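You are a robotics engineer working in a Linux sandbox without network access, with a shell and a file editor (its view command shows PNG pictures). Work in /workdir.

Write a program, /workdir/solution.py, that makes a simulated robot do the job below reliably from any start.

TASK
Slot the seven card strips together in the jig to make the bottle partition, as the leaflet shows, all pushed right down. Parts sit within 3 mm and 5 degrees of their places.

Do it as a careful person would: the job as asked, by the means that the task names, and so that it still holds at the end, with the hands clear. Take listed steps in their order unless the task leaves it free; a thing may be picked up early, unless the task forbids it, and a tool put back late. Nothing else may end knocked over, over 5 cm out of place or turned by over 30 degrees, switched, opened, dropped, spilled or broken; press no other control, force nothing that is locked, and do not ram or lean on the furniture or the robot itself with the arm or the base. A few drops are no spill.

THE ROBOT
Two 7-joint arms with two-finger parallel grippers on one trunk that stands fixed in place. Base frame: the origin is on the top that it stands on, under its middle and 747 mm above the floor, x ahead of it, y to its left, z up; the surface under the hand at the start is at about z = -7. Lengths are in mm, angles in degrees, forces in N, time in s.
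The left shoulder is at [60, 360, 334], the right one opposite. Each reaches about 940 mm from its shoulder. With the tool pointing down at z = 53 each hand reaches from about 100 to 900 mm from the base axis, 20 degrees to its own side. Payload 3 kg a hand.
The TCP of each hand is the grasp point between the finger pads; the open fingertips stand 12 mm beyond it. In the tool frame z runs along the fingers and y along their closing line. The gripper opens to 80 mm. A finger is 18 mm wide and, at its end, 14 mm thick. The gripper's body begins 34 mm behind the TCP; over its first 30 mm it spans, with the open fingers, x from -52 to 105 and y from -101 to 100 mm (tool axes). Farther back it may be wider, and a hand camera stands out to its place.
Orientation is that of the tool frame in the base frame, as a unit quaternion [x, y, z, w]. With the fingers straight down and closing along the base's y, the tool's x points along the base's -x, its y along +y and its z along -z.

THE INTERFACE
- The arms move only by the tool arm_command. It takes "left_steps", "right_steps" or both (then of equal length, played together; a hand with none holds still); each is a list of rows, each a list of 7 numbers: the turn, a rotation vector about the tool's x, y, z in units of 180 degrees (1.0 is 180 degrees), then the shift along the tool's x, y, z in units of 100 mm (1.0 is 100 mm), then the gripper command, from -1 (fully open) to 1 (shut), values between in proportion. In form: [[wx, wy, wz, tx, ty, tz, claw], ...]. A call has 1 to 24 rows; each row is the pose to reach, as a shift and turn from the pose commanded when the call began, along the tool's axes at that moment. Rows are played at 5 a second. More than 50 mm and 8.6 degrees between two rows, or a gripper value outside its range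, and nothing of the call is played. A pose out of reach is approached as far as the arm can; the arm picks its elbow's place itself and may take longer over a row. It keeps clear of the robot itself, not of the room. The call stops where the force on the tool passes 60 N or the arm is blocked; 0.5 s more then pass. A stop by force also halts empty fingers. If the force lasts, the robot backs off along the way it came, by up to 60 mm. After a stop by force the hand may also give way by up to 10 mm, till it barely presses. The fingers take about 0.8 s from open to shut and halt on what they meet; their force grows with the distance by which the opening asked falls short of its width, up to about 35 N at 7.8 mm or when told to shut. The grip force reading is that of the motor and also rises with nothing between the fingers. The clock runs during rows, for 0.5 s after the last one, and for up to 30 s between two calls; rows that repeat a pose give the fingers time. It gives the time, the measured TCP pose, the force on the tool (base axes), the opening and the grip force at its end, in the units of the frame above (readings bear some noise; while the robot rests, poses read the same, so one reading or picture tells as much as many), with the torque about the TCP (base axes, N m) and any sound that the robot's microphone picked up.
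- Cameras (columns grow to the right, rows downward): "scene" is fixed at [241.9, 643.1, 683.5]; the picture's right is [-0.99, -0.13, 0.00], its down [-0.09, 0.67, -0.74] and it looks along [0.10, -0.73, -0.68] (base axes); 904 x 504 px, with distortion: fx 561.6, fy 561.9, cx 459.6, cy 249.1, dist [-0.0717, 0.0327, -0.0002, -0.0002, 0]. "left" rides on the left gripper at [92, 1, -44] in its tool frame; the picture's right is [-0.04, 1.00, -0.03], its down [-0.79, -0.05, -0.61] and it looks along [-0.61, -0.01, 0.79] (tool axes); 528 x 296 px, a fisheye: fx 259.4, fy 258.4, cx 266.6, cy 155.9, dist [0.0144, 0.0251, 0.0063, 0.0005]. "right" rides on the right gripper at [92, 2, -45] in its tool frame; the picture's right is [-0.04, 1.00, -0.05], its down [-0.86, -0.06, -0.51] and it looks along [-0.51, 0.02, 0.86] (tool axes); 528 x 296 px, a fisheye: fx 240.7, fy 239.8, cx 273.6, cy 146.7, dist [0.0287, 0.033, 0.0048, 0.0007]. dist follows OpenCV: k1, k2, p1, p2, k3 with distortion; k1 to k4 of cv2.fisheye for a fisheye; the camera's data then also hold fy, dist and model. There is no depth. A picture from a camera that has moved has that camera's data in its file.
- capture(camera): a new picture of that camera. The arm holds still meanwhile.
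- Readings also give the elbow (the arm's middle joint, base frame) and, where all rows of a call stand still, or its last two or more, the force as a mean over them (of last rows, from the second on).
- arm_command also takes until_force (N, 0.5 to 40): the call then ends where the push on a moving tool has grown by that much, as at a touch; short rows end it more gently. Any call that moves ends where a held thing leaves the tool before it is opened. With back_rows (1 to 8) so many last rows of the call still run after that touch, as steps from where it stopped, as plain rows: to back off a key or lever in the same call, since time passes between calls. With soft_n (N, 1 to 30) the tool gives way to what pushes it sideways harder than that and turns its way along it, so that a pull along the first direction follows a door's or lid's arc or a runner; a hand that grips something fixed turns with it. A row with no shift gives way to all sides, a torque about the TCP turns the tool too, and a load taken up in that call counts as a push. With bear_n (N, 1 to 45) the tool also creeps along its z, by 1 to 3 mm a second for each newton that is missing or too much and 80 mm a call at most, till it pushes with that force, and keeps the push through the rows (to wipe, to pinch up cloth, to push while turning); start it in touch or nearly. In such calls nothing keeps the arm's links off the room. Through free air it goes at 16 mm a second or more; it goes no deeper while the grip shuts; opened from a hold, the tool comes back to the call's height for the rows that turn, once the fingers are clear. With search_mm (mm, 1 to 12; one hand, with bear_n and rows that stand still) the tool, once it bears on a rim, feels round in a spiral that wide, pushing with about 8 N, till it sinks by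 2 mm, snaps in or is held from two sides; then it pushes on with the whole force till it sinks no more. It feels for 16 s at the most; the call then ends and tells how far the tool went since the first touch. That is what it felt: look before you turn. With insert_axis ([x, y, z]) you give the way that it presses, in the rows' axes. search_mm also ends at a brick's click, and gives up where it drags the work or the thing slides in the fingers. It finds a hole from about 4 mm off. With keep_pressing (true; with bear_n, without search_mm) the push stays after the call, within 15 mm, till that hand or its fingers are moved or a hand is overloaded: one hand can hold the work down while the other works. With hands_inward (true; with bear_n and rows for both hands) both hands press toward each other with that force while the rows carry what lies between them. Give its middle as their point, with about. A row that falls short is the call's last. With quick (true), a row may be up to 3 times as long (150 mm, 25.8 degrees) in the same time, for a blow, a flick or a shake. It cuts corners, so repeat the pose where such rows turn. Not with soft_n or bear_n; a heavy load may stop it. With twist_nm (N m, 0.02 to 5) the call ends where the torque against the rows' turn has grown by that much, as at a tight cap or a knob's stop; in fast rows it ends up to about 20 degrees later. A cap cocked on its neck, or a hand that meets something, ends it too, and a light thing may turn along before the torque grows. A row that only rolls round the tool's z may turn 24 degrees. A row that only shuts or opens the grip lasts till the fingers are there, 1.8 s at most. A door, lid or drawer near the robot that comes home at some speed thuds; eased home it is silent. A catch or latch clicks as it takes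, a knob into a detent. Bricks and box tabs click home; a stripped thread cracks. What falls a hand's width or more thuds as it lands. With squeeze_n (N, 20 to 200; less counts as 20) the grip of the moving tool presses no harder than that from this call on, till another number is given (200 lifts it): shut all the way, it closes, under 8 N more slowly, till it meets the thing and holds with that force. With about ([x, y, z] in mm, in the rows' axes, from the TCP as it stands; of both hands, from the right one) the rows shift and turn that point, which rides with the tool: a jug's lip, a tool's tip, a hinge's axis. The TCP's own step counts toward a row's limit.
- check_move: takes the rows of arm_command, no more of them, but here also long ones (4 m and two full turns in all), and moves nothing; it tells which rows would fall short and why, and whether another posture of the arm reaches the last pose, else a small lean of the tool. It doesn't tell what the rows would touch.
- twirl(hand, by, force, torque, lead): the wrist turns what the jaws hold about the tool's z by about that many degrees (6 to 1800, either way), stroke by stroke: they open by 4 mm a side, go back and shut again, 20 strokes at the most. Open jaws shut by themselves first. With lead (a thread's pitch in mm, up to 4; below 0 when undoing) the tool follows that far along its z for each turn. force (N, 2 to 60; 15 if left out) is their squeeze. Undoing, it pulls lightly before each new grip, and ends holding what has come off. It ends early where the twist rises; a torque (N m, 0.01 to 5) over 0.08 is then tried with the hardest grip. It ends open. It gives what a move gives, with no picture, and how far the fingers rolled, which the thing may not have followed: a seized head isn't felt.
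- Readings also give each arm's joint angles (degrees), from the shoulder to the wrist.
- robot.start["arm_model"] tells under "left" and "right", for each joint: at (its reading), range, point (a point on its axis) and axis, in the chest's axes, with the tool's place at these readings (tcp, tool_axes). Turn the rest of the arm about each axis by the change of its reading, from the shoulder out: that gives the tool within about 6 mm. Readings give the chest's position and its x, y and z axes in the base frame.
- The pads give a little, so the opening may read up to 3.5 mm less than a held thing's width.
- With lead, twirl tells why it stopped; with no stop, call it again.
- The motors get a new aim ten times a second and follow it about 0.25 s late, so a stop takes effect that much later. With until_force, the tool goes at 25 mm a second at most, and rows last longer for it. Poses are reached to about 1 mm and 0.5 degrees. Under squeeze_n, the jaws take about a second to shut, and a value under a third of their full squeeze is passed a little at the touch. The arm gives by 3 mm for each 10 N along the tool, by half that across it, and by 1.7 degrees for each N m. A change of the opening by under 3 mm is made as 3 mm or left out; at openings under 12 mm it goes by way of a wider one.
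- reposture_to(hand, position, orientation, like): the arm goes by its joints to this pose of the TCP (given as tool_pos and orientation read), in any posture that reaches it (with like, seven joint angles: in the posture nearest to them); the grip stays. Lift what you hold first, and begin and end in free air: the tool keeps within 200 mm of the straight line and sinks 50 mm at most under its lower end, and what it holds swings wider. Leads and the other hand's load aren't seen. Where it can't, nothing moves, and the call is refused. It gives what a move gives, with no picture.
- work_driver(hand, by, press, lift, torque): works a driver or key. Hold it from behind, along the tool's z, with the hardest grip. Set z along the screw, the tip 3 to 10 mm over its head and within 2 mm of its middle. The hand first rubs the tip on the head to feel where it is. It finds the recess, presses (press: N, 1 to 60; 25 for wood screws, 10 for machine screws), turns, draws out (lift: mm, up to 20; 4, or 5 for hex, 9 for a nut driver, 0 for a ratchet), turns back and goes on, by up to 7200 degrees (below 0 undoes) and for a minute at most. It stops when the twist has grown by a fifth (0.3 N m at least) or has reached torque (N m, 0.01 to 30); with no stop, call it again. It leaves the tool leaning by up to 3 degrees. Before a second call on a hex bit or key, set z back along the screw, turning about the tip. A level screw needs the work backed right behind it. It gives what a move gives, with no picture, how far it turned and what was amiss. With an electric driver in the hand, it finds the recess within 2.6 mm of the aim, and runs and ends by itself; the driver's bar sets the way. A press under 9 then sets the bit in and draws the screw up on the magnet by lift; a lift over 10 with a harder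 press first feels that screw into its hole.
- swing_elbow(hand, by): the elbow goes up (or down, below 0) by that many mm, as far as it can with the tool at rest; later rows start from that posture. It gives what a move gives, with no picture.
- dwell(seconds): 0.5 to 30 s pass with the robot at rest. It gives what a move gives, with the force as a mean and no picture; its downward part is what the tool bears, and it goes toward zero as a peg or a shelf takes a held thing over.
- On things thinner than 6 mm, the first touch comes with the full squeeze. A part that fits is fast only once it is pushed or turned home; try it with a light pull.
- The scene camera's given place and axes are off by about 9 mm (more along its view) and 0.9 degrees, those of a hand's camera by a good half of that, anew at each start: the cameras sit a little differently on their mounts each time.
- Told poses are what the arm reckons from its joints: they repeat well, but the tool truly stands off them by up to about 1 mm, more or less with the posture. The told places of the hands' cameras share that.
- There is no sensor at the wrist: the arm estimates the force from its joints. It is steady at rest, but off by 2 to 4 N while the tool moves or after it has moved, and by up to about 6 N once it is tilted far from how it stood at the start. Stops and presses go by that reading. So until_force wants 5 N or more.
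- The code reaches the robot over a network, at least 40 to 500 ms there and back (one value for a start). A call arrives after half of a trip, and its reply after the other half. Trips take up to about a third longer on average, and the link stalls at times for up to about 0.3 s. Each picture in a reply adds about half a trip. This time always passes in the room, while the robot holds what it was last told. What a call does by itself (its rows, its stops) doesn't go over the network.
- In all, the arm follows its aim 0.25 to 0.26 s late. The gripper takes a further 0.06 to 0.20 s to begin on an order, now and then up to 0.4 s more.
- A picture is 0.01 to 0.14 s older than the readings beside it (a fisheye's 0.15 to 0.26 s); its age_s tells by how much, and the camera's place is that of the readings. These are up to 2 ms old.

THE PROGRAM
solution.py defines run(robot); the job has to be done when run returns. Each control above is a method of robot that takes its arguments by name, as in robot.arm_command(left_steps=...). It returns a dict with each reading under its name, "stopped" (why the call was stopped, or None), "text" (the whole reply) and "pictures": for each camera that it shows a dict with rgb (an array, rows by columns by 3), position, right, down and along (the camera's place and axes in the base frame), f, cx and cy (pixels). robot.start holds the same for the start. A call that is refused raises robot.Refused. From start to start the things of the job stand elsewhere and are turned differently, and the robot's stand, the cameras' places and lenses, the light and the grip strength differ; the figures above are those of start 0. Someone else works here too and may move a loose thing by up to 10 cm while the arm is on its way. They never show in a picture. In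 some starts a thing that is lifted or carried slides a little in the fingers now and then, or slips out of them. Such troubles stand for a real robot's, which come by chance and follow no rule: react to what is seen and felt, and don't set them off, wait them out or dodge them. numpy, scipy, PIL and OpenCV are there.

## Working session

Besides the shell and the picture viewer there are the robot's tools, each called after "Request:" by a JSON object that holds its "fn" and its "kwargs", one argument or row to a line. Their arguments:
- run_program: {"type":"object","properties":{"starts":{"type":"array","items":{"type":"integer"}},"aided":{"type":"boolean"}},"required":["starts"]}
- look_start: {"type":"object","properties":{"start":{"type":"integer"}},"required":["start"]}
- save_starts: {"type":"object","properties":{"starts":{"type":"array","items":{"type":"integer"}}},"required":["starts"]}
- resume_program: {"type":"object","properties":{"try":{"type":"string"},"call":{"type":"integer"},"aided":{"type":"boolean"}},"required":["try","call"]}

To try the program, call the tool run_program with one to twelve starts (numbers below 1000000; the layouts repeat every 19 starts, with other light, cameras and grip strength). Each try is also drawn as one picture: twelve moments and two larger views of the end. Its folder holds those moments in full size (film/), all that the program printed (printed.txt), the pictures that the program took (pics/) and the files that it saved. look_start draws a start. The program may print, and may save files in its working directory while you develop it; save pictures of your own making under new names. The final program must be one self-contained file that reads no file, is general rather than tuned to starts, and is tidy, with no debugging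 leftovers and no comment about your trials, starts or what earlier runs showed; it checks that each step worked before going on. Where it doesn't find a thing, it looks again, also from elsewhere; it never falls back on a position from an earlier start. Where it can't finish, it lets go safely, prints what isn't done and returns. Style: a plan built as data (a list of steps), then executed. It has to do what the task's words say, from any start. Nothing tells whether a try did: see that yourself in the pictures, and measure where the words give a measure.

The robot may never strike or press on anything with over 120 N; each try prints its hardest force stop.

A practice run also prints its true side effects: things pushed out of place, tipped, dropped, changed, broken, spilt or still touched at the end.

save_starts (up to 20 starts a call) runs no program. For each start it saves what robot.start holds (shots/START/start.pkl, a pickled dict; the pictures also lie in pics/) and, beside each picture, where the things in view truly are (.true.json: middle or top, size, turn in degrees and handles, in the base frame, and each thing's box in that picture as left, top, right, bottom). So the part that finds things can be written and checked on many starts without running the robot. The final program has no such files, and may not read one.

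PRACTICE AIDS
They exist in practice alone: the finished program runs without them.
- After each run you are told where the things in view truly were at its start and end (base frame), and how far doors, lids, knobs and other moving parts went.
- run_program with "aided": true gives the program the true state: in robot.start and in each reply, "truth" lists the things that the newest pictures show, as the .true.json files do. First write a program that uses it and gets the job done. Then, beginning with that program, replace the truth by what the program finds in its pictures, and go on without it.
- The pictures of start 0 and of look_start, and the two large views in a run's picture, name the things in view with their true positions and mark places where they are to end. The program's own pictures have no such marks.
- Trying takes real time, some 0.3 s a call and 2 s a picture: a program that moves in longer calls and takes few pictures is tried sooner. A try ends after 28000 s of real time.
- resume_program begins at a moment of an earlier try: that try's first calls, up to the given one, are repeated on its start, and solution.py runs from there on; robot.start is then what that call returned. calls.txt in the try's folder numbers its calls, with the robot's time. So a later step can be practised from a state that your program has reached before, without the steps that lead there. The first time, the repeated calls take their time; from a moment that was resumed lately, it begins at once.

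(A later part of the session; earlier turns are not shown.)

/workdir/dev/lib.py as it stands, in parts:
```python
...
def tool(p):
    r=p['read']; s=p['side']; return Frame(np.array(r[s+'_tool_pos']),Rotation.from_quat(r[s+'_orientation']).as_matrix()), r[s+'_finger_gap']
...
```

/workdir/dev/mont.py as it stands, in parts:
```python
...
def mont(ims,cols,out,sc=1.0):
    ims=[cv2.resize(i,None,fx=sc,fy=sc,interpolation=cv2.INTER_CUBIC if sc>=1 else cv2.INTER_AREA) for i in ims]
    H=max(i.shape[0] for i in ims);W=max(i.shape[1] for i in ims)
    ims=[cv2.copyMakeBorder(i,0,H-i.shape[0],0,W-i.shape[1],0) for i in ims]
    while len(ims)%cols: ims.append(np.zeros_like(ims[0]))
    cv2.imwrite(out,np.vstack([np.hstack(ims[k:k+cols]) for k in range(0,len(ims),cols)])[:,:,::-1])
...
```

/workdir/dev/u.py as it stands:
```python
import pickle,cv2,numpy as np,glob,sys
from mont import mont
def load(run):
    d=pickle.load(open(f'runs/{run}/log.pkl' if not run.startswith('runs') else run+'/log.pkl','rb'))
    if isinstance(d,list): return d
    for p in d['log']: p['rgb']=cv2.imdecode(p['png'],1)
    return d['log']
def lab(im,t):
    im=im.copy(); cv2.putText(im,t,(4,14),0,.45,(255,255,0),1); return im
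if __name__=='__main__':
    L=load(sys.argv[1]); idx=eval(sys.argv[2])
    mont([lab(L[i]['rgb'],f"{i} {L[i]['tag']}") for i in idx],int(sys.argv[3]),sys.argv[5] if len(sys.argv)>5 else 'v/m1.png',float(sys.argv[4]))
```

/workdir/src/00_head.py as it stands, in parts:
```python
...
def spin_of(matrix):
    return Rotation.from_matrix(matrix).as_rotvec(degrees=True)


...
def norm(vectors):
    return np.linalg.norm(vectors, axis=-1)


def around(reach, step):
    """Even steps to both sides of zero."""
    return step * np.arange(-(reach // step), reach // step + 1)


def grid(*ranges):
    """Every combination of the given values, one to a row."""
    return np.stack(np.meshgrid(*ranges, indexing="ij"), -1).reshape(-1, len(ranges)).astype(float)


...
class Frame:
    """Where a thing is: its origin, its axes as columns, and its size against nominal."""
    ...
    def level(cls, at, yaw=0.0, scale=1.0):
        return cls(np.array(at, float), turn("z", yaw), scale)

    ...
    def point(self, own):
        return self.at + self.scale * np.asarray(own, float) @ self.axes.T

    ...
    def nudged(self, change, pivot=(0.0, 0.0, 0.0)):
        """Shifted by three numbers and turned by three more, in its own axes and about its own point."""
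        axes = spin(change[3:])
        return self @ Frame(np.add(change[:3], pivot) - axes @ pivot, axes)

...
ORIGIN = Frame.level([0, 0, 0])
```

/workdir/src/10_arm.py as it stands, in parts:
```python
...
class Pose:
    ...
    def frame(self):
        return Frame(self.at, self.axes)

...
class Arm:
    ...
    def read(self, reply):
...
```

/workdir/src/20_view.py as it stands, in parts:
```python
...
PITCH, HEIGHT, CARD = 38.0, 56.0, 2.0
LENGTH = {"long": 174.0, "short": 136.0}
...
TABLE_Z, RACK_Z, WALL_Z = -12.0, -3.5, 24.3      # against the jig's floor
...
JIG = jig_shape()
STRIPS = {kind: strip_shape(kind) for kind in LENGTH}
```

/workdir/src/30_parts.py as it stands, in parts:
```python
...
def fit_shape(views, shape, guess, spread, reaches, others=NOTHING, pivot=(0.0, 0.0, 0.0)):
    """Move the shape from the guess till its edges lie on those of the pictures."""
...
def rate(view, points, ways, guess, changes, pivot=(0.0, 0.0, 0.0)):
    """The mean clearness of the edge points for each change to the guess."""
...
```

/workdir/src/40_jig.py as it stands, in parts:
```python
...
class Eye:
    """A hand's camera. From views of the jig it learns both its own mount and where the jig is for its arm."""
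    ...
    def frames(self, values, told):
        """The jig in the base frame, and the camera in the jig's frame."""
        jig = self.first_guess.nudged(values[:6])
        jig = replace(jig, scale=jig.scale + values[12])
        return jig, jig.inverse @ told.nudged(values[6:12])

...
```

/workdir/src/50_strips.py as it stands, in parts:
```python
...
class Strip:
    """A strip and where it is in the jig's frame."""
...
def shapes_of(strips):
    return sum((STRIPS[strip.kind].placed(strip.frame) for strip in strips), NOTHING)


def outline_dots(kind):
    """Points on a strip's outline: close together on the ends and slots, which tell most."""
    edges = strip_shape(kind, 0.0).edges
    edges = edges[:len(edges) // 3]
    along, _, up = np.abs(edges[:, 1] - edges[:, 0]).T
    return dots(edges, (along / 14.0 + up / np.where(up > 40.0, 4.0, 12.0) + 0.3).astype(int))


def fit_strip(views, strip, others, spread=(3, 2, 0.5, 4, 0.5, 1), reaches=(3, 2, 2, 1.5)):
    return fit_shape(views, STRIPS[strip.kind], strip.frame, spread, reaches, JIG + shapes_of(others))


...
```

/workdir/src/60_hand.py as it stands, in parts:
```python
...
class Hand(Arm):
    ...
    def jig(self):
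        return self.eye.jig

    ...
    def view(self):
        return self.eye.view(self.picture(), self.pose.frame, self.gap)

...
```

Request:
{"fn": "run_program", "kwargs": {
  "starts": [4,5,7,15,18,28],
  "aided": true
}}

```text
start 4: the program ran to its end; ended at 136 s after 103 calls; force stops 0; side effects: none; picture: runs/013_start4/film.png
truly, at the start (base frame, mm): long strip middle [339.0, 132.0, 31.0], turned 5.0 degrees; long strip middle [342.0, 100.0, 31.0], turned 5.0 degrees; long strip middle [345.0, 68.0, 31.0], turned 5.0 degrees; short strip middle [373.0, -255.0, 31.0], turned 5.0 degrees; short strip middle [376.0, -287.0, 31.0], turned 5.0 degrees; short strip middle [359.0, -321.0, 31.0], turned 5.0 degrees; short strip middle [382.0, -351.0, 31.0], turned 5.0 degrees; leaflet middle [617.0, -85.0, 131.0], turned -94.0 degrees; spine cloth roll middle [439.0, -422.0, 8.0], turned 99.0 degrees; spine cloth roll middle [619.0, 187.0, 8.0], turned -49.0 degrees; green swatch middle [404.0, 252.0, 16.0], turned -84.0 degrees; cut board pile middle [675.0, -444.0, 55.0], turned 12.0 degrees; blue swatch middle [395.0, 323.0, 16.0], turned -85.0 degrees; purple swatch middle [206.0, 220.0, 16.0], turned -83.0 degrees
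truly, at the end (base frame, mm): long strip middle [339.0, 132.0, 31.0], turned 5.0 degrees; long strip middle [342.0, 100.0, 31.0], turned 5.0 degrees; long strip middle [345.0, 68.0, 31.0], turned 5.0 degrees; short strip middle [373.0, -255.0, 31.0], turned 5.0 degrees; short strip middle [376.0, -287.0, 31.0], turned 5.0 degrees; short strip middle [359.0, -321.0, 31.0], turned 5.0 degrees; short strip middle [382.0, -351.0, 31.0], turned 5.0 degrees; leaflet middle [587.0, 503.0, 131.0], turned -85.0 degrees; title cover middle [203.0, 557.0, 16.0], turned -85.0 degrees; orange swatch middle [389.0, 401.0, 16.0], turned -81.0 degrees; spine cloth roll middle [439.0, -422.0, 8.0], turned 99.0 degrees; red swatch middle [246.0, 386.0, 16.0], turned -85.0 degrees; blue swatch middle [395.0, 323.0, 16.0], turned -85.0 degrees; cut board pile middle [675.0, -444.0, 55.0], turned 12.0 degrees
real 90 cpu 5

start 5: the program ran to its end; ended at 146 s after 107 calls; force stops 0; side effects: none; picture: runs/013_start5/film.png
truly, at the start (base frame, mm): long strip middle [303.0, -166.0, 28.0], turned 13.0 degrees; long strip middle [305.0, -201.0, 28.0], turned 13.0 degrees; long strip middle [318.0, -232.0, 28.0], turned 13.0 degrees; short strip middle [392.0, -544.0, 28.0], turned 13.0 degrees; short strip middle [399.0, -577.0, 28.0], turned 13.0 degrees; short strip middle [407.0, -610.0, 28.0], turned 13.0 degrees; short strip middle [415.0, -642.0, 28.0], turned 13.0 degrees; leaflet middle [595.0, -411.0, 131.0], turned -79.0 degrees; spine cloth roll middle [506.0, -112.0, 5.0], turned -117.0 degrees; spine cloth roll middle [488.0, -736.0, 5.0], turned -126.0 degrees; green swatch middle [351.0, -52.0, 11.0], turned -66.0 degrees; leaflet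 middle [494.0, 235.0, 131.0], turned -77.0 degrees; blue swatch middle [331.0, 29.0, 11.0], turned -77.0 degrees; orange swatch middle [335.0, 108.0, 11.0], turned -77.0 degrees; cut board pile middle [713.0, -741.0, 11.0], turned 5.0 degrees
truly, at the end (base frame, mm): long strip middle [303.0, -166.0, 28.0], turned 13.0 degrees; long strip middle [305.0, -201.0, 28.0], turned 13.0 degrees; long strip middle [318.0, -232.0, 28.0], turned 13.0 degrees; short strip middle [392.0, -544.0, 28.0], turned 13.0 degrees; short strip middle [399.0, -577.0, 28.0], turned 13.0 degrees; short strip middle [407.0, -610.0, 28.0], turned 13.0 degrees; short strip middle [415.0, -642.0, 28.0], turned 13.0 degrees; leaflet middle [595.0, -411.0, 131.0], turned -79.0 degrees; spine cloth roll middle [488.0, -736.0, 5.0], turned -126.0 degrees
real 94 cpu 5

start 7: the program ran to its end; ended at 123 s after 102 calls; force stops 0; side effects: none; picture: runs/013_start7/film.png
truly, at the start (base frame, mm): long strip middle [350.0, 207.0, 32.0], turned -8.0 degrees; long strip middle [335.0, 175.0, 32.0], turned -8.0 degrees; long strip middle [330.0, 143.0, 32.0], turned -8.0 degrees; short strip middle [283.0, -177.0, 32.0], turned -8.0 degrees; short strip middle [278.0, -209.0, 32.0], turned -8.0 degrees; short strip middle [274.0, -242.0, 32.0], turned -8.0 degrees; short strip middle [269.0, -274.0, 32.0], turned -8.0 degrees; leaflet middle [565.0, -30.0, 127.0], turned -100.0 degrees; cut board pile middle [489.0, -394.0, 16.0], turned -20.0 degrees; spine cloth roll middle [315.0, -390.0, 9.0], turned -85.0 degrees; green swatch middle [437.0, 303.0, 16.0], turned -98.0 degrees; spine cloth roll middle [601.0, 254.0, 9.0], turned -125.0 degrees;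 blue swatch middle [438.0, 380.0, 16.0], turned -98.0 degrees; orange swatch middle [470.0, 452.0, 16.0], turned -98.0 degrees; purple swatch middle [275.0, 327.0, 16.0], turned -98.0 degrees; leaflet middle [666.0, 511.0, 127.0], turned -98.0 degrees
truly, at the end (base frame, mm): long strip middle [350.0, 207.0, 32.0], turned -8.0 degrees; long strip middle [335.0, 175.0, 32.0], turned -8.0 degrees; long strip middle [330.0, 143.0, 32.0], turned -8.0 degrees; short strip middle [283.0, -177.0, 32.0], turned -8.0 degrees; short strip middle [278.0, -209.0, 32.0], turned -8.0 degrees; short strip middle [274.0, -242.0, 32.0], turned -8.0 degrees; short strip middle [269.0, -274.0, 32.0], turned -8.0 degrees; title cover middle [305.0, 652.0, 17.0], turned -98.0 degrees; red swatch middle [298.0, 488.0, 16.0], turned -115.0 degrees; orange swatch middle [470.0, 452.0, 16.0], turned -98.0 degrees; leaflet middle [666.0, 511.0, 127.0], turned -98.0 degrees; binding nut middle [203.0, 564.0, 3.0], turned 138.0 degrees; cream swatch middle [278.0, 411.0, 16.0], turned -98.0 degrees; blue swatch middle [438.0, 380.0, 16.0], turned -98.0 degrees; cut board pile middle [489.0, -394.0, 16.0], turned -20.0 degrees; spine cloth roll middle [315.0, -390.0, 9.0], turned -85.0 degrees
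real 84 cpu 5

start 15: the program ran to its end; ended at 140 s after 107 calls; force stops 0; side effects: none; picture: runs/013_start15/film.png
truly, at the start (base frame, mm): long strip middle [329.0, -195.0, 27.0], turned 179.0 degrees; long strip middle [329.0, -262.0, 27.0], turned -1.0 degrees; long strip middle [330.0, -162.0, 27.0], turned -1.0 degrees; short strip middle [333.0, 160.0, 27.0], turned -1.0 degrees; short strip middle [334.0, 227.0, 27.0], turned 179.0 degrees; short strip middle [329.0, -228.0, 27.0], turned -1.0 degrees; short strip middle [334.0, 193.0, 27.0], turned -1.0 degrees; leaflet middle [538.0, -56.0, 124.0], turned -91.0 degrees; spine cloth roll middle [591.0, 300.0, 4.0], turned -117.0 degrees; green swatch middle [418.0, 333.0, 11.0], turned -91.0 degrees; cut board pile middle [608.0, -431.0, 10.0], turned -14.0 degrees; spine cloth roll middle [447.0, -320.0, 4.0], turned -80.0 degrees; blue swatch middle [396.0, 406.0, 11.0], turned -79.0 degrees; orange swatch middle [431.0, 485.0, 11.0], turned -91.0 degrees; leaflet middle [617.0, 570.0, 124.0], turned -91.0 degrees; purple swatch middle [259.0, 325.0, 11.0], turned -98.0 degrees
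truly, at the end (base frame, mm): long strip middle [329.0, -195.0, 27.0], turned 179.0 degrees; long strip middle [329.0, -262.0, 27.0], turned -1.0 degrees; long strip middle [330.0, -162.0, 27.0], turned -1.0 degrees; short strip middle [333.0, 160.0, 27.0], turned -1.0 degrees; short strip middle [334.0, 227.0, 27.0], turned 179.0 degrees; short strip middle [329.0, -228.0, 27.0], turned -1.0 degrees; short strip middle [334.0, 193.0, 27.0], turned -1.0 degrees; leaflet middle [617.0, 570.0, 124.0], turned -91.0 degrees; orange swatch middle [431.0, 485.0, 11.0], turned -91.0 degrees; red swatch middle [267.0, 487.0, 11.0], turned -91.0 degrees; title cover middle [240.0, 661.0, 11.0], turned -91.0 degrees; blue swatch middle [396.0, 406.0, 11.0], turned -79.0 degrees; cream swatch middle [244.0, 411.0, 11.0], turned -91.0 degrees; binding nut middle [174.0, 552.0, -3.0], turned 45.0 degrees; green swatch middle [418.0, 333.0, 11.0], turned -91.0 degrees; cut board pile middle [608.0, -431.0, 10.0], turned -14.0 degrees
real 88 cpu 5

start 18: the program ran to its end; ended at 148 s after 104 calls; force stops 0; side effects: none; picture: runs/013_start18/film.png
truly, at the start (base frame, mm): long strip middle [210.0, -219.0, 24.0], turned -13.0 degrees; long strip middle [237.0, -129.0, 24.0], turned 167.0 degrees; long strip middle [230.0, -160.0, 24.0], turned -13.0 degrees; short strip middle [317.0, 220.0, 24.0], turned 167.0 degrees; short strip middle [310.0, 189.0, 24.0], turned -13.0 degrees; short strip middle [223.0, -191.0, 24.0], turned -13.0 degrees; short strip middle [324.0, 251.0, 24.0], turned -13.0 degrees; spine cloth roll middle [585.0, 287.0, 3.0], turned -122.0 degrees; green swatch middle [429.0, 339.0, 9.0], turned -103.0 degrees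; blue swatch middle [423.0, 416.0, 9.0], turned -104.0 degrees; leaflet middle [502.0, -9.0, 118.0], turned -95.0 degrees; leaflet middle [673.0, 528.0, 118.0], turned -103.0 degrees; orange swatch middle [467.0, 499.0, 9.0], turned -120.0 degrees; cut board pile middle [454.0, -371.0, 47.0], turned 29.0 degrees; spine cloth roll middle [318.0, -323.0, 3.0], turned -150.0 degrees; purple swatch middle [269.0, 375.0, 9.0], turned -103.0 degrees
truly, at the end (base frame, mm): long strip middle [210.0, -219.0, 24.0], turned -13.0 degrees; long strip middle [237.0, -129.0, 24.0], turned 167.0 degrees; long strip middle [230.0, -160.0, 24.0], turned -13.0 degrees; short strip middle [317.0, 220.0, 24.0], turned 167.0 degrees; short strip middle [310.0, 189.0, 24.0], turned -13.0 degrees; short strip middle [223.0, -191.0, 24.0], turned -13.0 degrees; short strip middle [324.0, 251.0, 24.0], turned -13.0 degrees; red swatch middle [336.0, 521.0, 9.0], turned -105.0 degrees; orange swatch middle [467.0, 499.0, 9.0], turned -120.0 degrees; title cover middle [325.0, 697.0, 10.0], turned -103.0 degrees; cut board pile middle [454.0, -371.0, 47.0], turned 29.0 degrees; binding nut middle [241.0, 567.0, -4.0], turned 103.0 degrees; blue swatch middle [423.0, 416.0, 9.0], turned -104.0 degrees; cream swatch middle [255.0, 468.0, 9.0], turned -127.0 degrees; leaflet middle [673.0, 528.0, 118.0], turned -103.0 degrees; purple swatch middle [269.0, 375.0, 9.0], turned -103.0 degrees
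real 93 cpu 5

start 28: the program ran to its end; ended at 133 s after 107 calls; force stops 0; side effects: none; picture: runs/013_start28/film.png
truly, at the start (base frame, mm): long strip middle [270.0, 343.0, 33.0], turned 12.0 degrees; long strip middle [276.0, 311.0, 33.0], turned 12.0 degrees; long strip middle [355.0, -69.0, 33.0], turned -168.0 degrees; short strip middle [348.0, -37.0, 33.0], turned 12.0 degrees; short strip middle [283.0, 278.0, 33.0], turned -168.0 degrees; short strip middle [362.0, -102.0, 33.0], turned 12.0 degrees; short strip middle [369.0, -134.0, 33.0], turned 12.0 degrees; spine cloth roll middle [456.0, 386.0, 11.0], turned -73.0 degrees; green swatch middle [319.0, 458.0, 17.0], turned -79.0 degrees; leaflet middle [566.0, 95.0, 130.0], turned -79.0 degrees; blue swatch middle [288.0, 533.0, 17.0], turned -76.0 degrees; cut board pile middle [633.0, -227.0, 53.0], turned 15.0 degrees; leaflet middle [472.0, 740.0, 130.0], turned -78.0 degrees; orange swatch middle [309.0, 617.0, 17.0], turned -78.0 degrees; spine cloth roll middle [485.0, -260.0, 11.0], turned -107.0 degrees; purple swatch middle [176.0, 441.0, 17.0], turned -63.0 degrees
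truly, at the end (base frame, mm): long strip middle [270.0, 343.0, 33.0], turned 12.0 degrees; long strip middle [276.0, 311.0, 33.0], turned 12.0 degrees; long strip middle [355.0, -69.0, 33.0], turned -168.0 degrees; short strip middle [348.0, -37.0, 33.0], turned 12.0 degrees; short strip middle [283.0, 278.0, 33.0], turned -168.0 degrees; short strip middle [362.0, -102.0, 33.0], turned 12.0 degrees; short strip middle [369.0, -134.0, 33.0], turned 12.0 degrees; leaflet middle [472.0, 740.0, 130.0], turned -78.0 degrees; orange swatch middle [309.0, 617.0, 17.0], turned -78.0 degrees; blue swatch middle [288.0, 533.0, 17.0], turned -76.0 degrees; green swatch middle [319.0, 458.0, 17.0], turned -79.0 degrees; spine cloth roll middle [456.0, 386.0, 11.0], turned -73.0 degrees; red swatch middle [148.0, 584.0, 17.0], turned -78.0 degrees; purple swatch middle [176.0, 441.0, 17.0], turned -63.0 degrees; cream swatch middle [119.0, 497.0, 17.0], turned -82.0 degrees
real 90 cpu 6
```

```bash
cd /workdir && grep -h "# eye" runs/013*/trace.txt; grep -c swi runs/013*/trace.txt; python3 - <<'E'
exec(open('/workdir/dev/lib.py').read())
ims=[]
for st in (4,5,7,15,18,28):
    L=load(f'013_start{st}'); ims+=[lab(p['rgb'],f"{st} {p['side']}") for p in L if p['tag']=='rack0']
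mont(ims,4,'v/m1.png',.92)
E
```

```text
   # eye left [331.23  -6.58   3.25] -0.66 0.9796 9 [0.15, 0.15, 0.57, 0.04, 0.04, 0.1, 0.25, 0.3, 0.64, 0.05, 0.05, 0.09, 0.0]
   # eye right [331.29  -6.4    3.74] -0.67 0.9794 9 [0.15, 0.16, 0.56, 0.04, 0.04, 0.1, 0.25, 0.31, 0.64, 0.05, 0.05, 0.09, 0.0]
   # eye left [271.97  24.4    0.83] -12.82 0.9374 9 [0.15, 0.15, 0.55, 0.04, 0.04, 0.1, 0.24, 0.32, 0.62, 0.06, 0.05, 0.09, 0.0]
   # eye right [271.95  24.13   1.2 ] -12.91 0.9368 8 [0.18, 0.17, 0.58, 0.04, 0.04, 0.1, 0.26, 0.33, 0.62, 0.06, 0.05, 0.09, 0.0]
   # eye left [316.42 114.8    8.82] 11.64 0.9744 9 [0.15, 0.16, 0.57, 0.04, 0.04, 0.1, 0.26, 0.34, 0.64, 0.06, 0.05, 0.09, 0.0]
   # eye right [316.43 114.46   8.78] 11.62 0.9756 9 [0.14, 0.15, 0.54, 0.04, 0.04, 0.09, 0.24, 0.3, 0.63, 0.05, 0.05, 0.09, 0.0]
   # eye left [359.47 -99.21   7.74] 4.97 0.9492 8 [0.17, 0.17, 0.57, 0.04, 0.04, 0.1, 0.26, 0.33, 0.63, 0.06, 0.05, 0.09, 0.0]
   # eye right [359.74 -98.9    7.74] 4.91 0.9493 9 [0.15, 0.15, 0.56, 0.04, 0.04, 0.1, 0.25, 0.31, 0.63, 0.05, 0.05, 0.09, 0.0]
   # eye left [ 355.69 -393.73    4.28] 13.22 0.9925 8 [0.23, 0.32, 0.84, 0.04, 0.04, 0.13, 0.3, 0.43, 0.59, 0.05, 0.06, 0.12, 0.0]
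   # eye right [ 355.92 -393.43    4.01] 13.26 0.9928 9 [0.16, 0.16, 0.56, 0.03, 0.04, 0.09, 0.25, 0.3, 0.59, 0.05, 0.05, 0.08, 0.0]
   # eye left [305.64 -22.82   9.03] -8.45 0.9633 9 [0.14, 0.14, 0.53, 0.04, 0.04, 0.09, 0.23, 0.29, 0.62, 0.05, 0.05, 0.09, 0.0]
   # eye right [305.98 -22.83   8.63] -8.5 0.9621 8 [0.16, 0.16, 0.54, 0.04, 0.04, 0.1, 0.26, 0.33, 0.62, 0.06, 0.05, 0.09, 0.0]
runs/013_start15/trace.txt:0
runs/013_start18/trace.txt:1
runs/013_start28/trace.txt:1
runs/013_start4/trace.txt:0
runs/013_start5/trace.txt:2
runs/013_start7/trace.txt:0
```

View /workdir/v/m1.png

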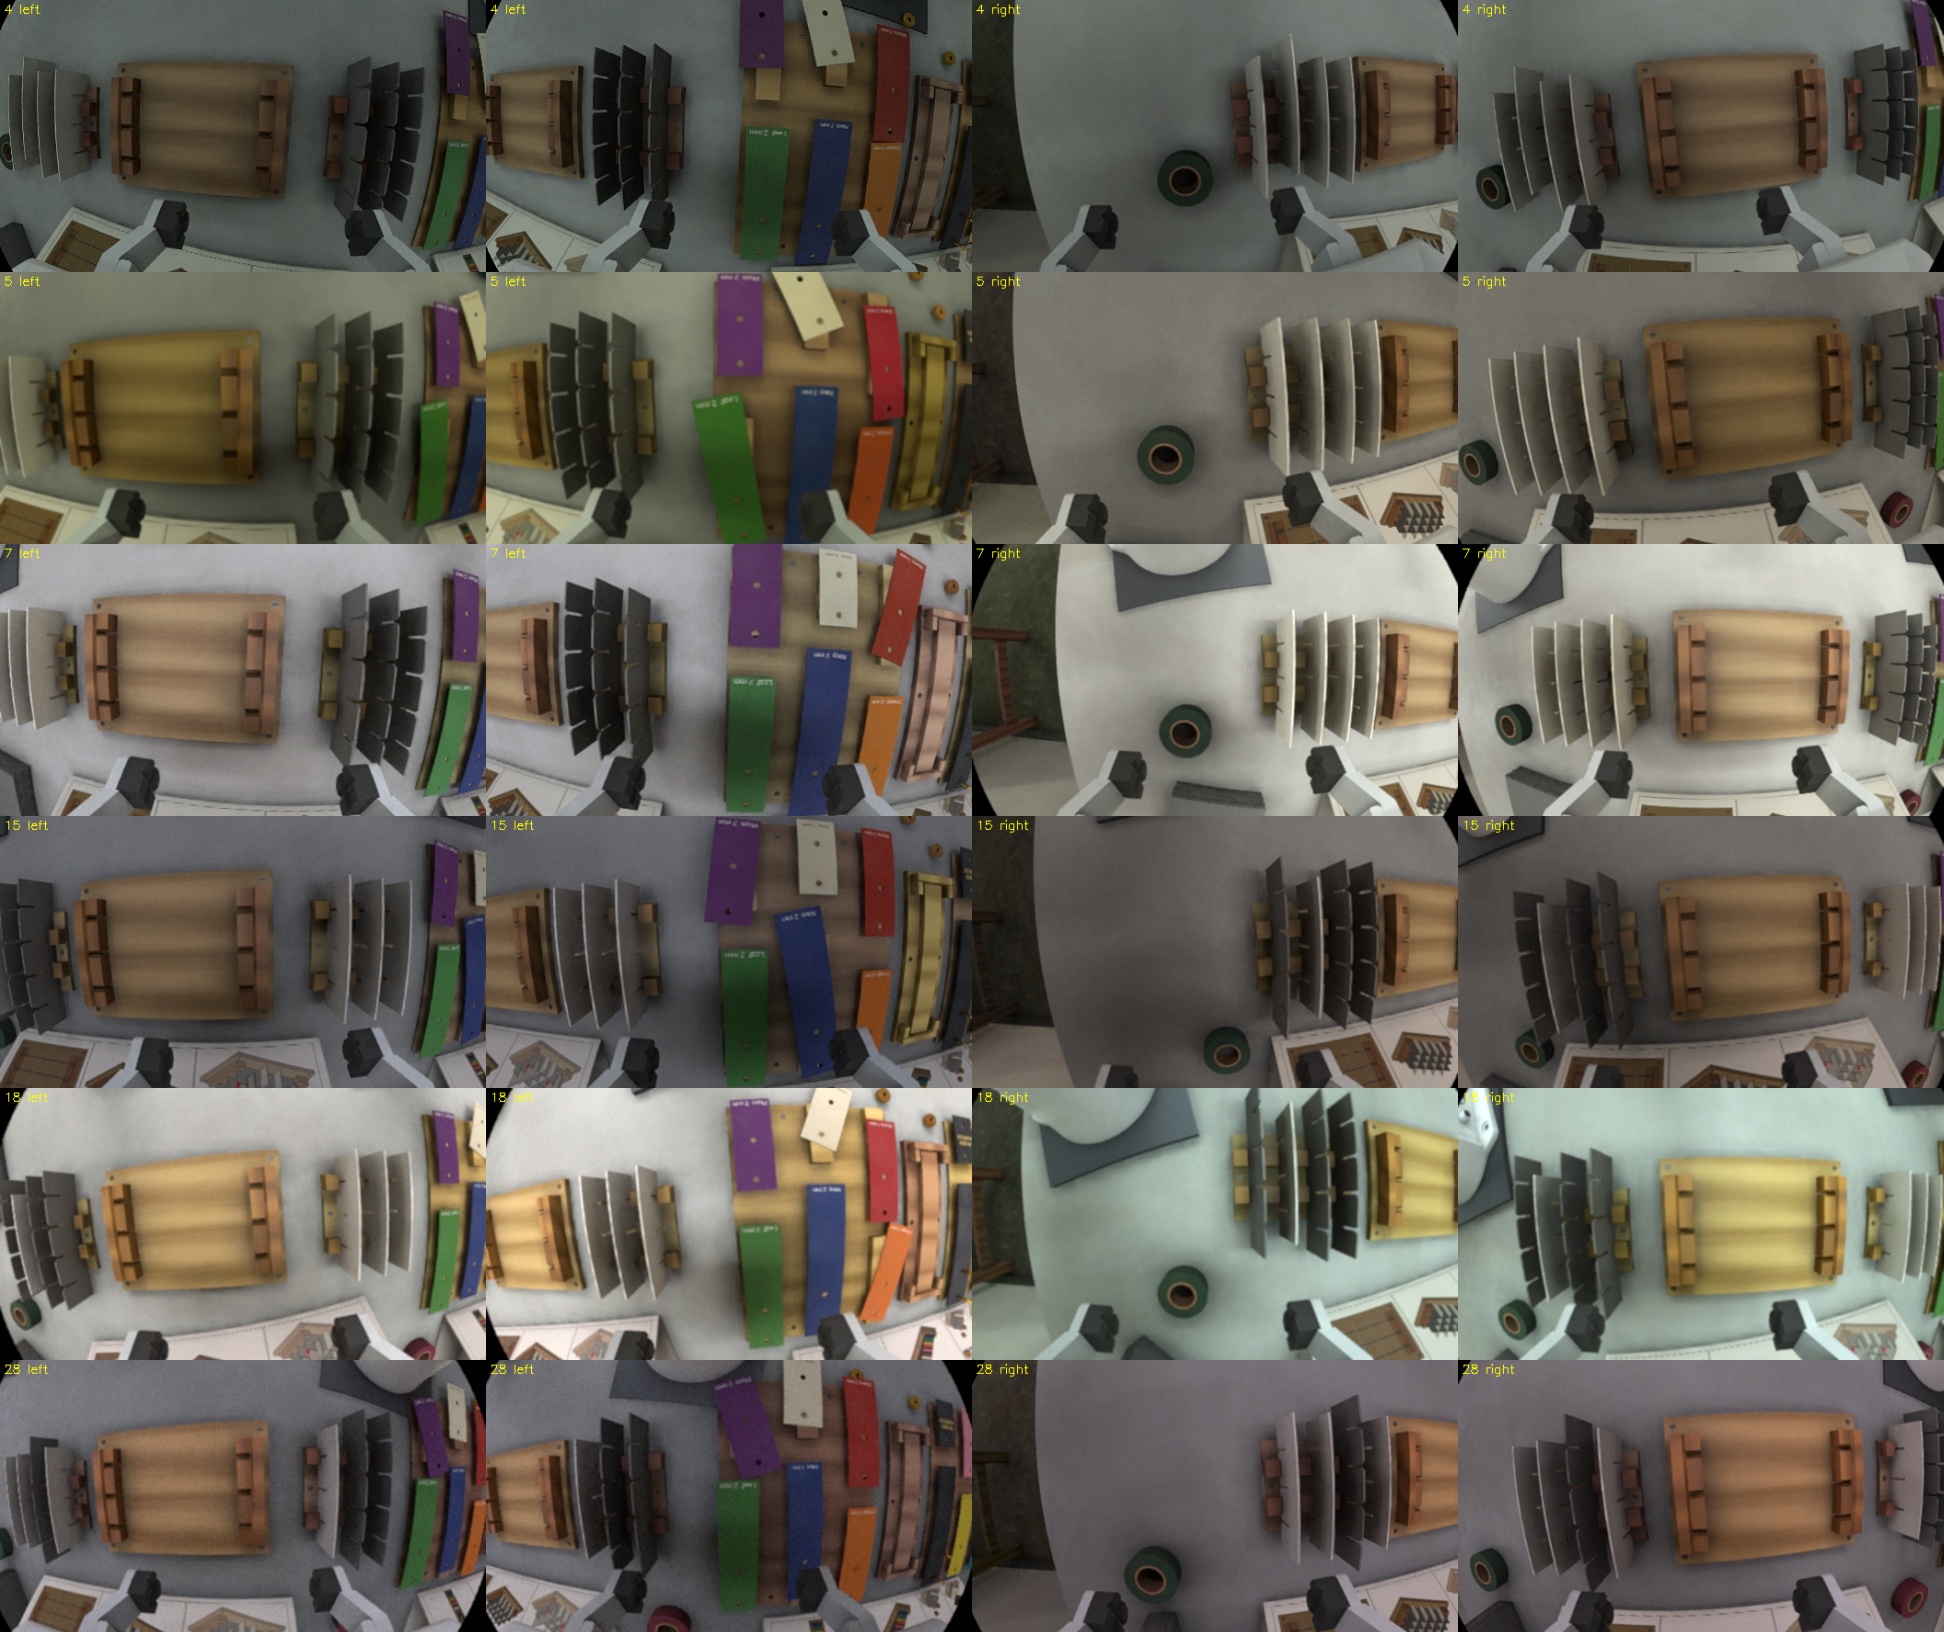

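```bash
cd /workdir && python3 - <<'E'
s=open('src/50_strips.py').read()
s=s[:s.index('def fit_strip')]+'''FOOT = (0.0, 0.0, -HEIGHT / 2)


def fit_strip(views, strip, others, spread=(3, 2, 0.5, 4, 0.5, 1)):
    """Fit a strip to the views. It is tried to both sides too, as one face's edge may pass for the other's."""
    obstacles = JIG + shapes_of(others)
    fits = [fit_shape(views, STRIPS[strip.kind], strip.frame.nudged([0, aside, 0, 0, 0, 0]), spread,
                      (3, 2, 2, 1.5), obstacles) for aside in (0.0, -1.2, 1.2)]
    return max(fits, key=lambda fit: fit.support)


def find_standing(views, middle, reach, known):
    """The strips that stand on edge, crosswise to the jig, about a point of a rack."""
    base = Frame.level([*middle, RACK_Z + HEIGHT / 2])
    changes = grid(around(reach[0], 1.0), around(reach[1], 1.0), 0, 0, 0, 0)
    worths = []
    for kind in LENGTH:
        points, ways = outline_dots(kind)
        upper = points[:, 2] > -12.0
        clearness = np.mean([rate(view, points[upper], ways[upper], base, changes) for view in views], 0)
        worths.append((clearness - 0.15) * upper.sum())
    worths, found = np.array(worths), []
    while worths.max() > 1.0:
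        kind, best = np.unravel_index(worths.argmax(), worths.shape)
        found.append(Strip(list(LENGTH)[kind], base.nudged(changes[best])))
        DBG[found[-1]] = worths[:, np.abs(changes[:, 1] - changes[best, 1]) < 5.0].max(1)
        worths[:, np.abs(changes[:, 1] - changes[best, 1]) < 20.0] = 0.0
    return found
'''
open('src/50_strips.py','w').write(s)
E
cat >> dev/lib.py <<'E'
DBG={}
def eye_of(p):
    at,yaw,s,v=p['eye']; e=Eye(Frame.level(at,yaw,s)); e.values=v; e.jig=e.frames(v,ORIGIN)[0]; return e
def view_of(p): return eye_of(p).view(p,*tool(p))
E
cat > dev/t2.py <<'E'
exec(open('/workdir/dev/lib.py').read())
ims=[]
for st in (4,5,7,15,18,28):
    L=load(f'013_start{st}')
    for side,sg in (('left',1),('right',-1)):
        rows={}
        for tag in ('rack0','rack45','rack-45'):
            P=[p for p in L if p['tag']==tag and p['side']==side]; e=eye_of(P[0]); V=[view_of(p) for p in P]
            F=find_standing(V,(0,sg*210),(60,80),[])
            T=[t for p in P for t in p['truth'] if 'strip' in t['name']]
            for f in F:
                r=fit_strip(V,f,[g for g in F if g is not f]); c=e.jig.point(r.frame.at); t=min(T,key=lambda t:norm(t['centre']-c)); d=(c-t['centre'])@e.jig.axes
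                rows.setdefault((t['centre'][1],t['name'][0]),[]).append('%s %4.1f/%4.1f s%.2f %5.1f %5.1f %4.1f l%4.1f'%(f.kind[0],*DBG[f],r.support,*d,spin_of(r.frame.axes)[0]))
        for k in sorted(rows): print(st,k[1],' | '.join(rows[k]))
E
time python3 dev/t2.py
```

```text
4 l l 28.5/ 9.8 s0.79  -0.2  -0.3 -0.2 l-0.5 | s  0.0/ 4.7 s0.39 -10.3 -20.1 -0.1 l 0.8 | l 26.6/ 8.7 s0.83  -0.1  -0.2 -0.4 l-0.4 | l 21.0/ 9.3 s0.80  -0.1  -0.1 -0.3 l-0.3 | s  0.9/ 3.0 s0.28  20.4 -25.1  0.0 l 0.4
4 l l 23.6/ 7.0 s0.89   0.0  -0.1 -0.2 l-0.3 | l 22.3/ 9.1 s0.85   0.2   0.1 -0.5 l-0.0 | l 25.0/ 9.4 s0.90   0.2  -0.0 -0.3 l-0.2
4 l l 23.4/ 6.9 s0.75   0.3   0.1 -0.1 l-0.2 | l  2.7/ 2.1 s0.44  36.9  20.9 -0.2 l-4.2 | l 22.2/ 8.4 s0.83   0.4   0.2 -0.4 l-0.0 | s -1.3/ 1.2 s0.29  22.8  32.6  0.5 l-1.8 | l 24.8/ 9.5 s0.81   0.2   0.1 -0.1 l-0.2
4 s s  3.9/14.9 s0.93  -0.4  -0.4 -0.1 l-0.4 | s  9.1/13.1 s0.90  -0.5  -0.4 -0.3 l 0.0 | s  2.8/12.7 s0.89  -0.3  -0.4 -0.1 l 0.1
4 s s  1.4/12.2 s0.88  -0.4   0.0 -0.1 l-0.2 | s  3.2/10.1 s0.95  -0.3  -0.0 -0.2 l-0.0 | s  1.8/ 7.7 s0.81  -0.2  -0.2 -0.1 l-0.1
4 s s  1.9/14.0 s0.84   0.1  -0.2  0.1 l-0.2 | s  1.0/12.4 s0.92   0.1  -0.2 -0.1 l-0.3 | s  2.2/13.7 s0.92   0.2  -0.4 -0.0 l-0.1
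4 s s  0.7/12.4 s0.89   0.3  -0.1  0.1 l-0.2 | s -0.4/11.3 s0.88   0.6   0.1 -0.1 l 0.2 | s  1.2/ 3.4 s0.34   0.1  20.0 -0.1 l-0.4 | s  2.7/12.2 s0.94   0.4  -0.3 -0.1 l-0.1
5 l l 23.6/ 6.6 s0.63  -0.2   0.1  0.7 l 0.0 | l 18.2/10.3 s0.68  -0.0   0.0 -0.1 l-0.0 | l 19.4/ 7.2 s0.69   0.1  -0.1  0.1 l-0.7 | s  2.2/ 2.9 s0.34  -9.4 -19.8  0.3 l-0.6
5 l l 21.1/ 6.1 s0.57  -0.4   0.3  0.2 l 0.5 | l 23.5/ 7.7 s0.66  -0.2   0.3  0.3 l 0.4 | l 21.9/ 6.7 s0.71  -0.1   0.2  0.5 l-0.4
5 l l 22.3/ 6.2 s0.62  -0.7   0.0 -0.1 l-0.4 | l 16.2/ 8.5 s0.61  -0.3  -0.1  0.2 l 0.3 | s  0.8/ 2.7 s0.20  23.2  25.7  0.7 l 1.0 | l 22.7/ 9.0 s0.69  -0.6  -0.1 -0.1 l-0.2 | s  0.0/ 3.1 s0.38 -43.5  19.3  0.3 l-1.9
5 s s  3.9/16.7 s0.98  -0.2  -0.1  0.3 l-0.1 | s  9.5/14.8 s1.00  -0.2   0.1  0.0 l 0.0 | s  3.9/13.3 s0.81  -0.4   0.2  0.0 l-0.5
5 s s  0.5/11.1 s0.83   0.1   0.7  0.3 l-0.2 | s  2.9/10.8 s0.88   0.2   0.9  0.0 l 0.1 | s -0.7/10.2 s0.85  -0.0   1.0  0.0 l-0.2
5 s s -0.6/10.5 s0.83   0.3   0.5  0.4 l-0.1 | s -1.6/ 9.3 s0.85   0.4   0.7  0.1 l 0.1 | s  1.2/10.3 s0.91   0.2   0.9  0.1 l-0.0
5 s s  0.9/13.6 s0.89  -0.5   0.1  0.4 l-0.9 | s  0.6/10.2 s0.81  -0.4   0.7  0.1 l 0.0 | s  4.1/10.6 s0.84  -0.4   0.9  0.6 l 0.1
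7 l l 27.7/ 9.0 s0.69   0.3  -0.5  0.2 l-1.1 | s  0.0/ 4.3 s0.37  -1.5 -20.1  0.6 l-0.5 | s  0.0/ 1.9 s0.26  -5.8 -38.6  0.7 l 0.7 | l 27.5/ 7.6 s0.84   0.2   0.0  0.1 l 0.1 | s  0.0/ 2.1 s0.25 -41.7 -19.1  0.5 l 1.8 | l 22.8/ 9.5 s0.77   0.6  -0.2  0.3 l-0.5 | s  1.4/ 4.9 s0.32  -4.4 -24.9  0.3 l-0.1
7 l l 26.4/ 6.4 s0.84   0.2   0.2  0.5 l-0.3 | l 25.0/ 7.7 s0.86  -0.1   0.4  0.3 l 0.2 | l 25.6/ 9.3 s0.88   0.2   0.2  0.5 l-0.4
7 l l 24.7/ 8.4 s0.75   0.8  -0.4  0.5 l-0.2 | s  0.0/ 1.5 s0.45  27.5  19.5  1.0 l-1.6 | l 18.0/ 9.4 s0.77   0.9  -0.4  0.4 l 0.2 | s  1.0/ 2.1 s0.31  28.2  26.6  1.6 l-1.4 | l 25.4/ 9.1 s0.75   0.7  -0.5  0.5 l-0.2 | s  0.0/ 2.5 s0.35  48.4  19.0  0.6 l-0.7
7 s s  0.0/12.2 s0.94  -0.4  -0.2  0.1 l-0.3 | s 11.0/16.3 s0.98  -0.4  -0.2 -0.2 l-0.8 | s  3.4/12.4 s0.85  -0.0   0.1  0.4 l-0.2
7 s s -1.2/15.4 s0.88  -0.6   0.4  0.2 l 0.2 | s  1.2/13.7 s0.82  -0.5   0.5  0.0 l 0.1 | s  2.5/14.6 s0.90  -0.3   0.4  0.4 l-0.1
7 s s  0.0/16.9 s0.89   0.3  -0.3  0.1 l-0.0 | s  3.2/16.8 s0.93   0.4   0.1 -0.0 l 0.3 | s  2.0/17.0 s0.89   0.6  -0.3  0.3 l-0.0
7 s s  1.5/15.6 s0.80   0.1   0.2  0.4 l-0.3 | s  2.4/15.1 s0.88   0.2   0.4  0.0 l 0.1 | s  4.3/12.2 s0.79   0.3  -0.0  0.2 l 0.1
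15 s s  3.7/15.5 s0.88   0.1   0.1  0.3 l-0.1 | s  5.0/15.8 s0.91   0.2   0.1  0.2 l-0.2 | s  3.1/12.5 s0.88   0.1   0.2  0.3 l-0.3 | s -0.2/ 1.8 s0.33  -9.2 -21.9  0.3 l 3.3
15 s s  6.2/15.4 s0.84  -0.6   0.4  0.2 l-0.1 | s  3.1/17.1 s0.91  -0.5   0.4  0.2 l-0.2 | s  4.2/17.8 s0.92  -0.5   0.5  0.3 l-0.1
15 s s  6.2/16.2 s0.87  -0.1  -0.4  0.2 l-0.3 | s  6.4/16.8 s0.83  -0.0  -0.3  0.3 l-0.1 | s  5.4/14.1 s0.95  -0.1  -0.3  0.4 l-0.2
15 l l 23.1/ 7.5 s0.76  -0.4   0.6  0.5 l 0.2 | l 21.8/10.8 s0.78  -0.5   0.1  0.4 l-1.0 | s  0.0/ 2.4 s0.16  57.7 -18.8  0.6 l-0.7 | l 24.4/ 7.5 s0.70  -0.2   0.4  0.5 l-0.0
15 s s  3.3/17.3 s0.55  -0.1  -0.4  0.8 l 0.6 | s  4.3/15.6 s0.78  -0.2   0.0  0.5 l 0.1 | s  0.0/12.7 s0.81  -0.1   0.0  0.8 l 0.0
15 l l 23.3/ 8.1 s0.75   0.3  -0.3  0.2 l-0.6 | l 23.5/ 7.8 s0.80   0.3   0.3  0.4 l 0.3 | l 21.4/ 7.7 s0.79   0.3   0.2  0.5 l-0.2
15 l l 23.1/ 7.2 s0.81  -0.3   0.2  0.4 l-0.1 | l 25.7/ 8.6 s0.75  -0.2   0.6  0.4 l 0.6 | s  0.0/ 1.7 s0.41  -8.4  21.9 -0.3 l-3.5 | l 18.0/10.1 s0.75  -0.3   0.4  0.3 l-0.2
18 s s  3.4/12.7 s0.64  -0.2  -1.5 -0.6 l-1.2 | s  0.0/ 1.5 s0.36 -10.8 -20.7 -0.1 l 1.1 | s  2.9/14.9 s0.77  -0.2  -0.9 -0.3 l-0.2 | s  5.1/15.2 s0.81  -0.3  -1.1 -0.5 l-0.6 | s  0.5/ 2.3 s0.29   7.5 -26.2  0.1 l 0.6
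18 s s  1.6/16.4 s0.57  -0.3  -0.7 -0.4 l-0.8 | s  6.4/17.6 s0.72  -0.2  -0.7 -0.5 l 0.1 | s  2.9/17.7 s0.69  -0.4  -0.6 -0.0 l-0.3
18 s s  1.4/15.4 s0.67  -0.1  -1.0 -0.8 l-0.5 | s  3.6/16.2 s0.70  -0.1  -0.7 -0.4 l 0.0 | s  3.5/11.5 s0.81  -0.2  -0.6 -0.4 l-0.1
18 l l 20.2/ 5.6 s0.59  -0.1  -0.9 -0.7 l-2.7 | s  0.0/ 1.2 s0.19  56.6 -20.8  0.4 l 2.5 | l 19.0/ 6.7 s0.63   0.2   0.6  0.4 l-3.9 | l 14.4/ 5.7 s0.67   0.1   0.2 -0.1 l-4.3
18 s s  5.8/18.6 s0.64  -0.4  -0.3  0.6 l 1.0 | s  6.7/16.6 s0.64  -0.4   0.8  0.4 l 1.9 | s  3.4/17.2 s0.61  -0.1   0.3  0.6 l-0.8
18 l l 21.8/ 5.6 s0.60   0.3  -0.1  0.0 l 0.5 | l 21.0/ 8.5 s0.74   0.2  -0.2  0.2 l 0.2 | l 20.9/ 6.7 s0.68   0.3  -0.3 -0.4 l-0.6
18 l l 28.5/ 6.6 s0.67   0.3  -0.2 -0.1 l-0.0 | l 24.0/ 7.6 s0.65   0.2   0.0  0.2 l 0.9 | s  0.3/ 4.4 s0.31  -4.6  24.9 -0.6 l-0.7 | l 23.1/ 7.7 s0.66   0.2   0.0 -0.2 l-0.4
28 s s  4.5/16.4 s0.77   0.1   0.3 -0.2 l-0.1 | s  6.1/17.3 s0.77   0.2   0.2 -0.1 l-0.1 | s  8.3/16.6 s0.76   0.1   0.7 -0.2 l-0.7 | s -0.1/ 3.6 s0.32  -6.9 -24.4 -0.4 l 1.0
28 l l 19.0/ 5.7 s0.71   0.5  -0.1 -0.5 l-0.1 | l 20.9/ 7.5 s0.83   0.4  -0.1 -0.9 l 0.1 | l 20.1/ 8.0 s0.74   0.5   0.1 -0.2 l-0.5
28 l l 23.9/ 6.9 s0.73  -0.2   0.6 -0.8 l-0.1 | l 13.6/ 6.9 s0.71  -0.1   0.5 -0.8 l 0.0 | l 24.2/ 9.6 s0.74  -0.3   0.6 -0.7 l-0.4 | s  0.0/ 4.1 s0.34 -41.7  18.9 -0.6 l-0.8
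28 s s  0.9/11.2 s0.94  -1.3  -0.4 -0.2 l-0.2 | s  9.7/15.8 s0.96  -1.4  -0.7 -0.6 l-0.4 | s  5.5/14.4 s0.83  -1.1  -0.4 -0.1 l-0.3
28 s s  1.4/14.4 s0.82  -0.9   0.0 -0.2 l-0.1 | s  2.4/13.3 s0.93  -1.0  -0.0 -0.5 l 0.0 | s  1.4/15.1 s0.79  -0.7  -0.0  0.0 l-0.1
28 l l 25.7/ 6.2 s0.82  -0.6  -0.8 -0.3 l-0.5 | l 23.6/ 7.7 s0.80  -0.7  -0.6 -0.5 l 0.1 | l 25.7/ 8.8 s0.84  -0.6  -0.7 -0.0 l-0.2
28 s s  1.2/14.1 s0.90  -0.3  -0.4 -0.1 l-0.3 | s  1.7/14.4 s0.85  -0.4  -0.2 -0.3 l-0.0 | s  4.7/14.5 s0.92  -0.1  -0.4 -0.0 l-0.0 | l  1.0/ 0.0 s0.25  49.6  18.9  0.6 l 0.3
real	0m14.118s
user	0m14.251s
sys	0m0.060s
```

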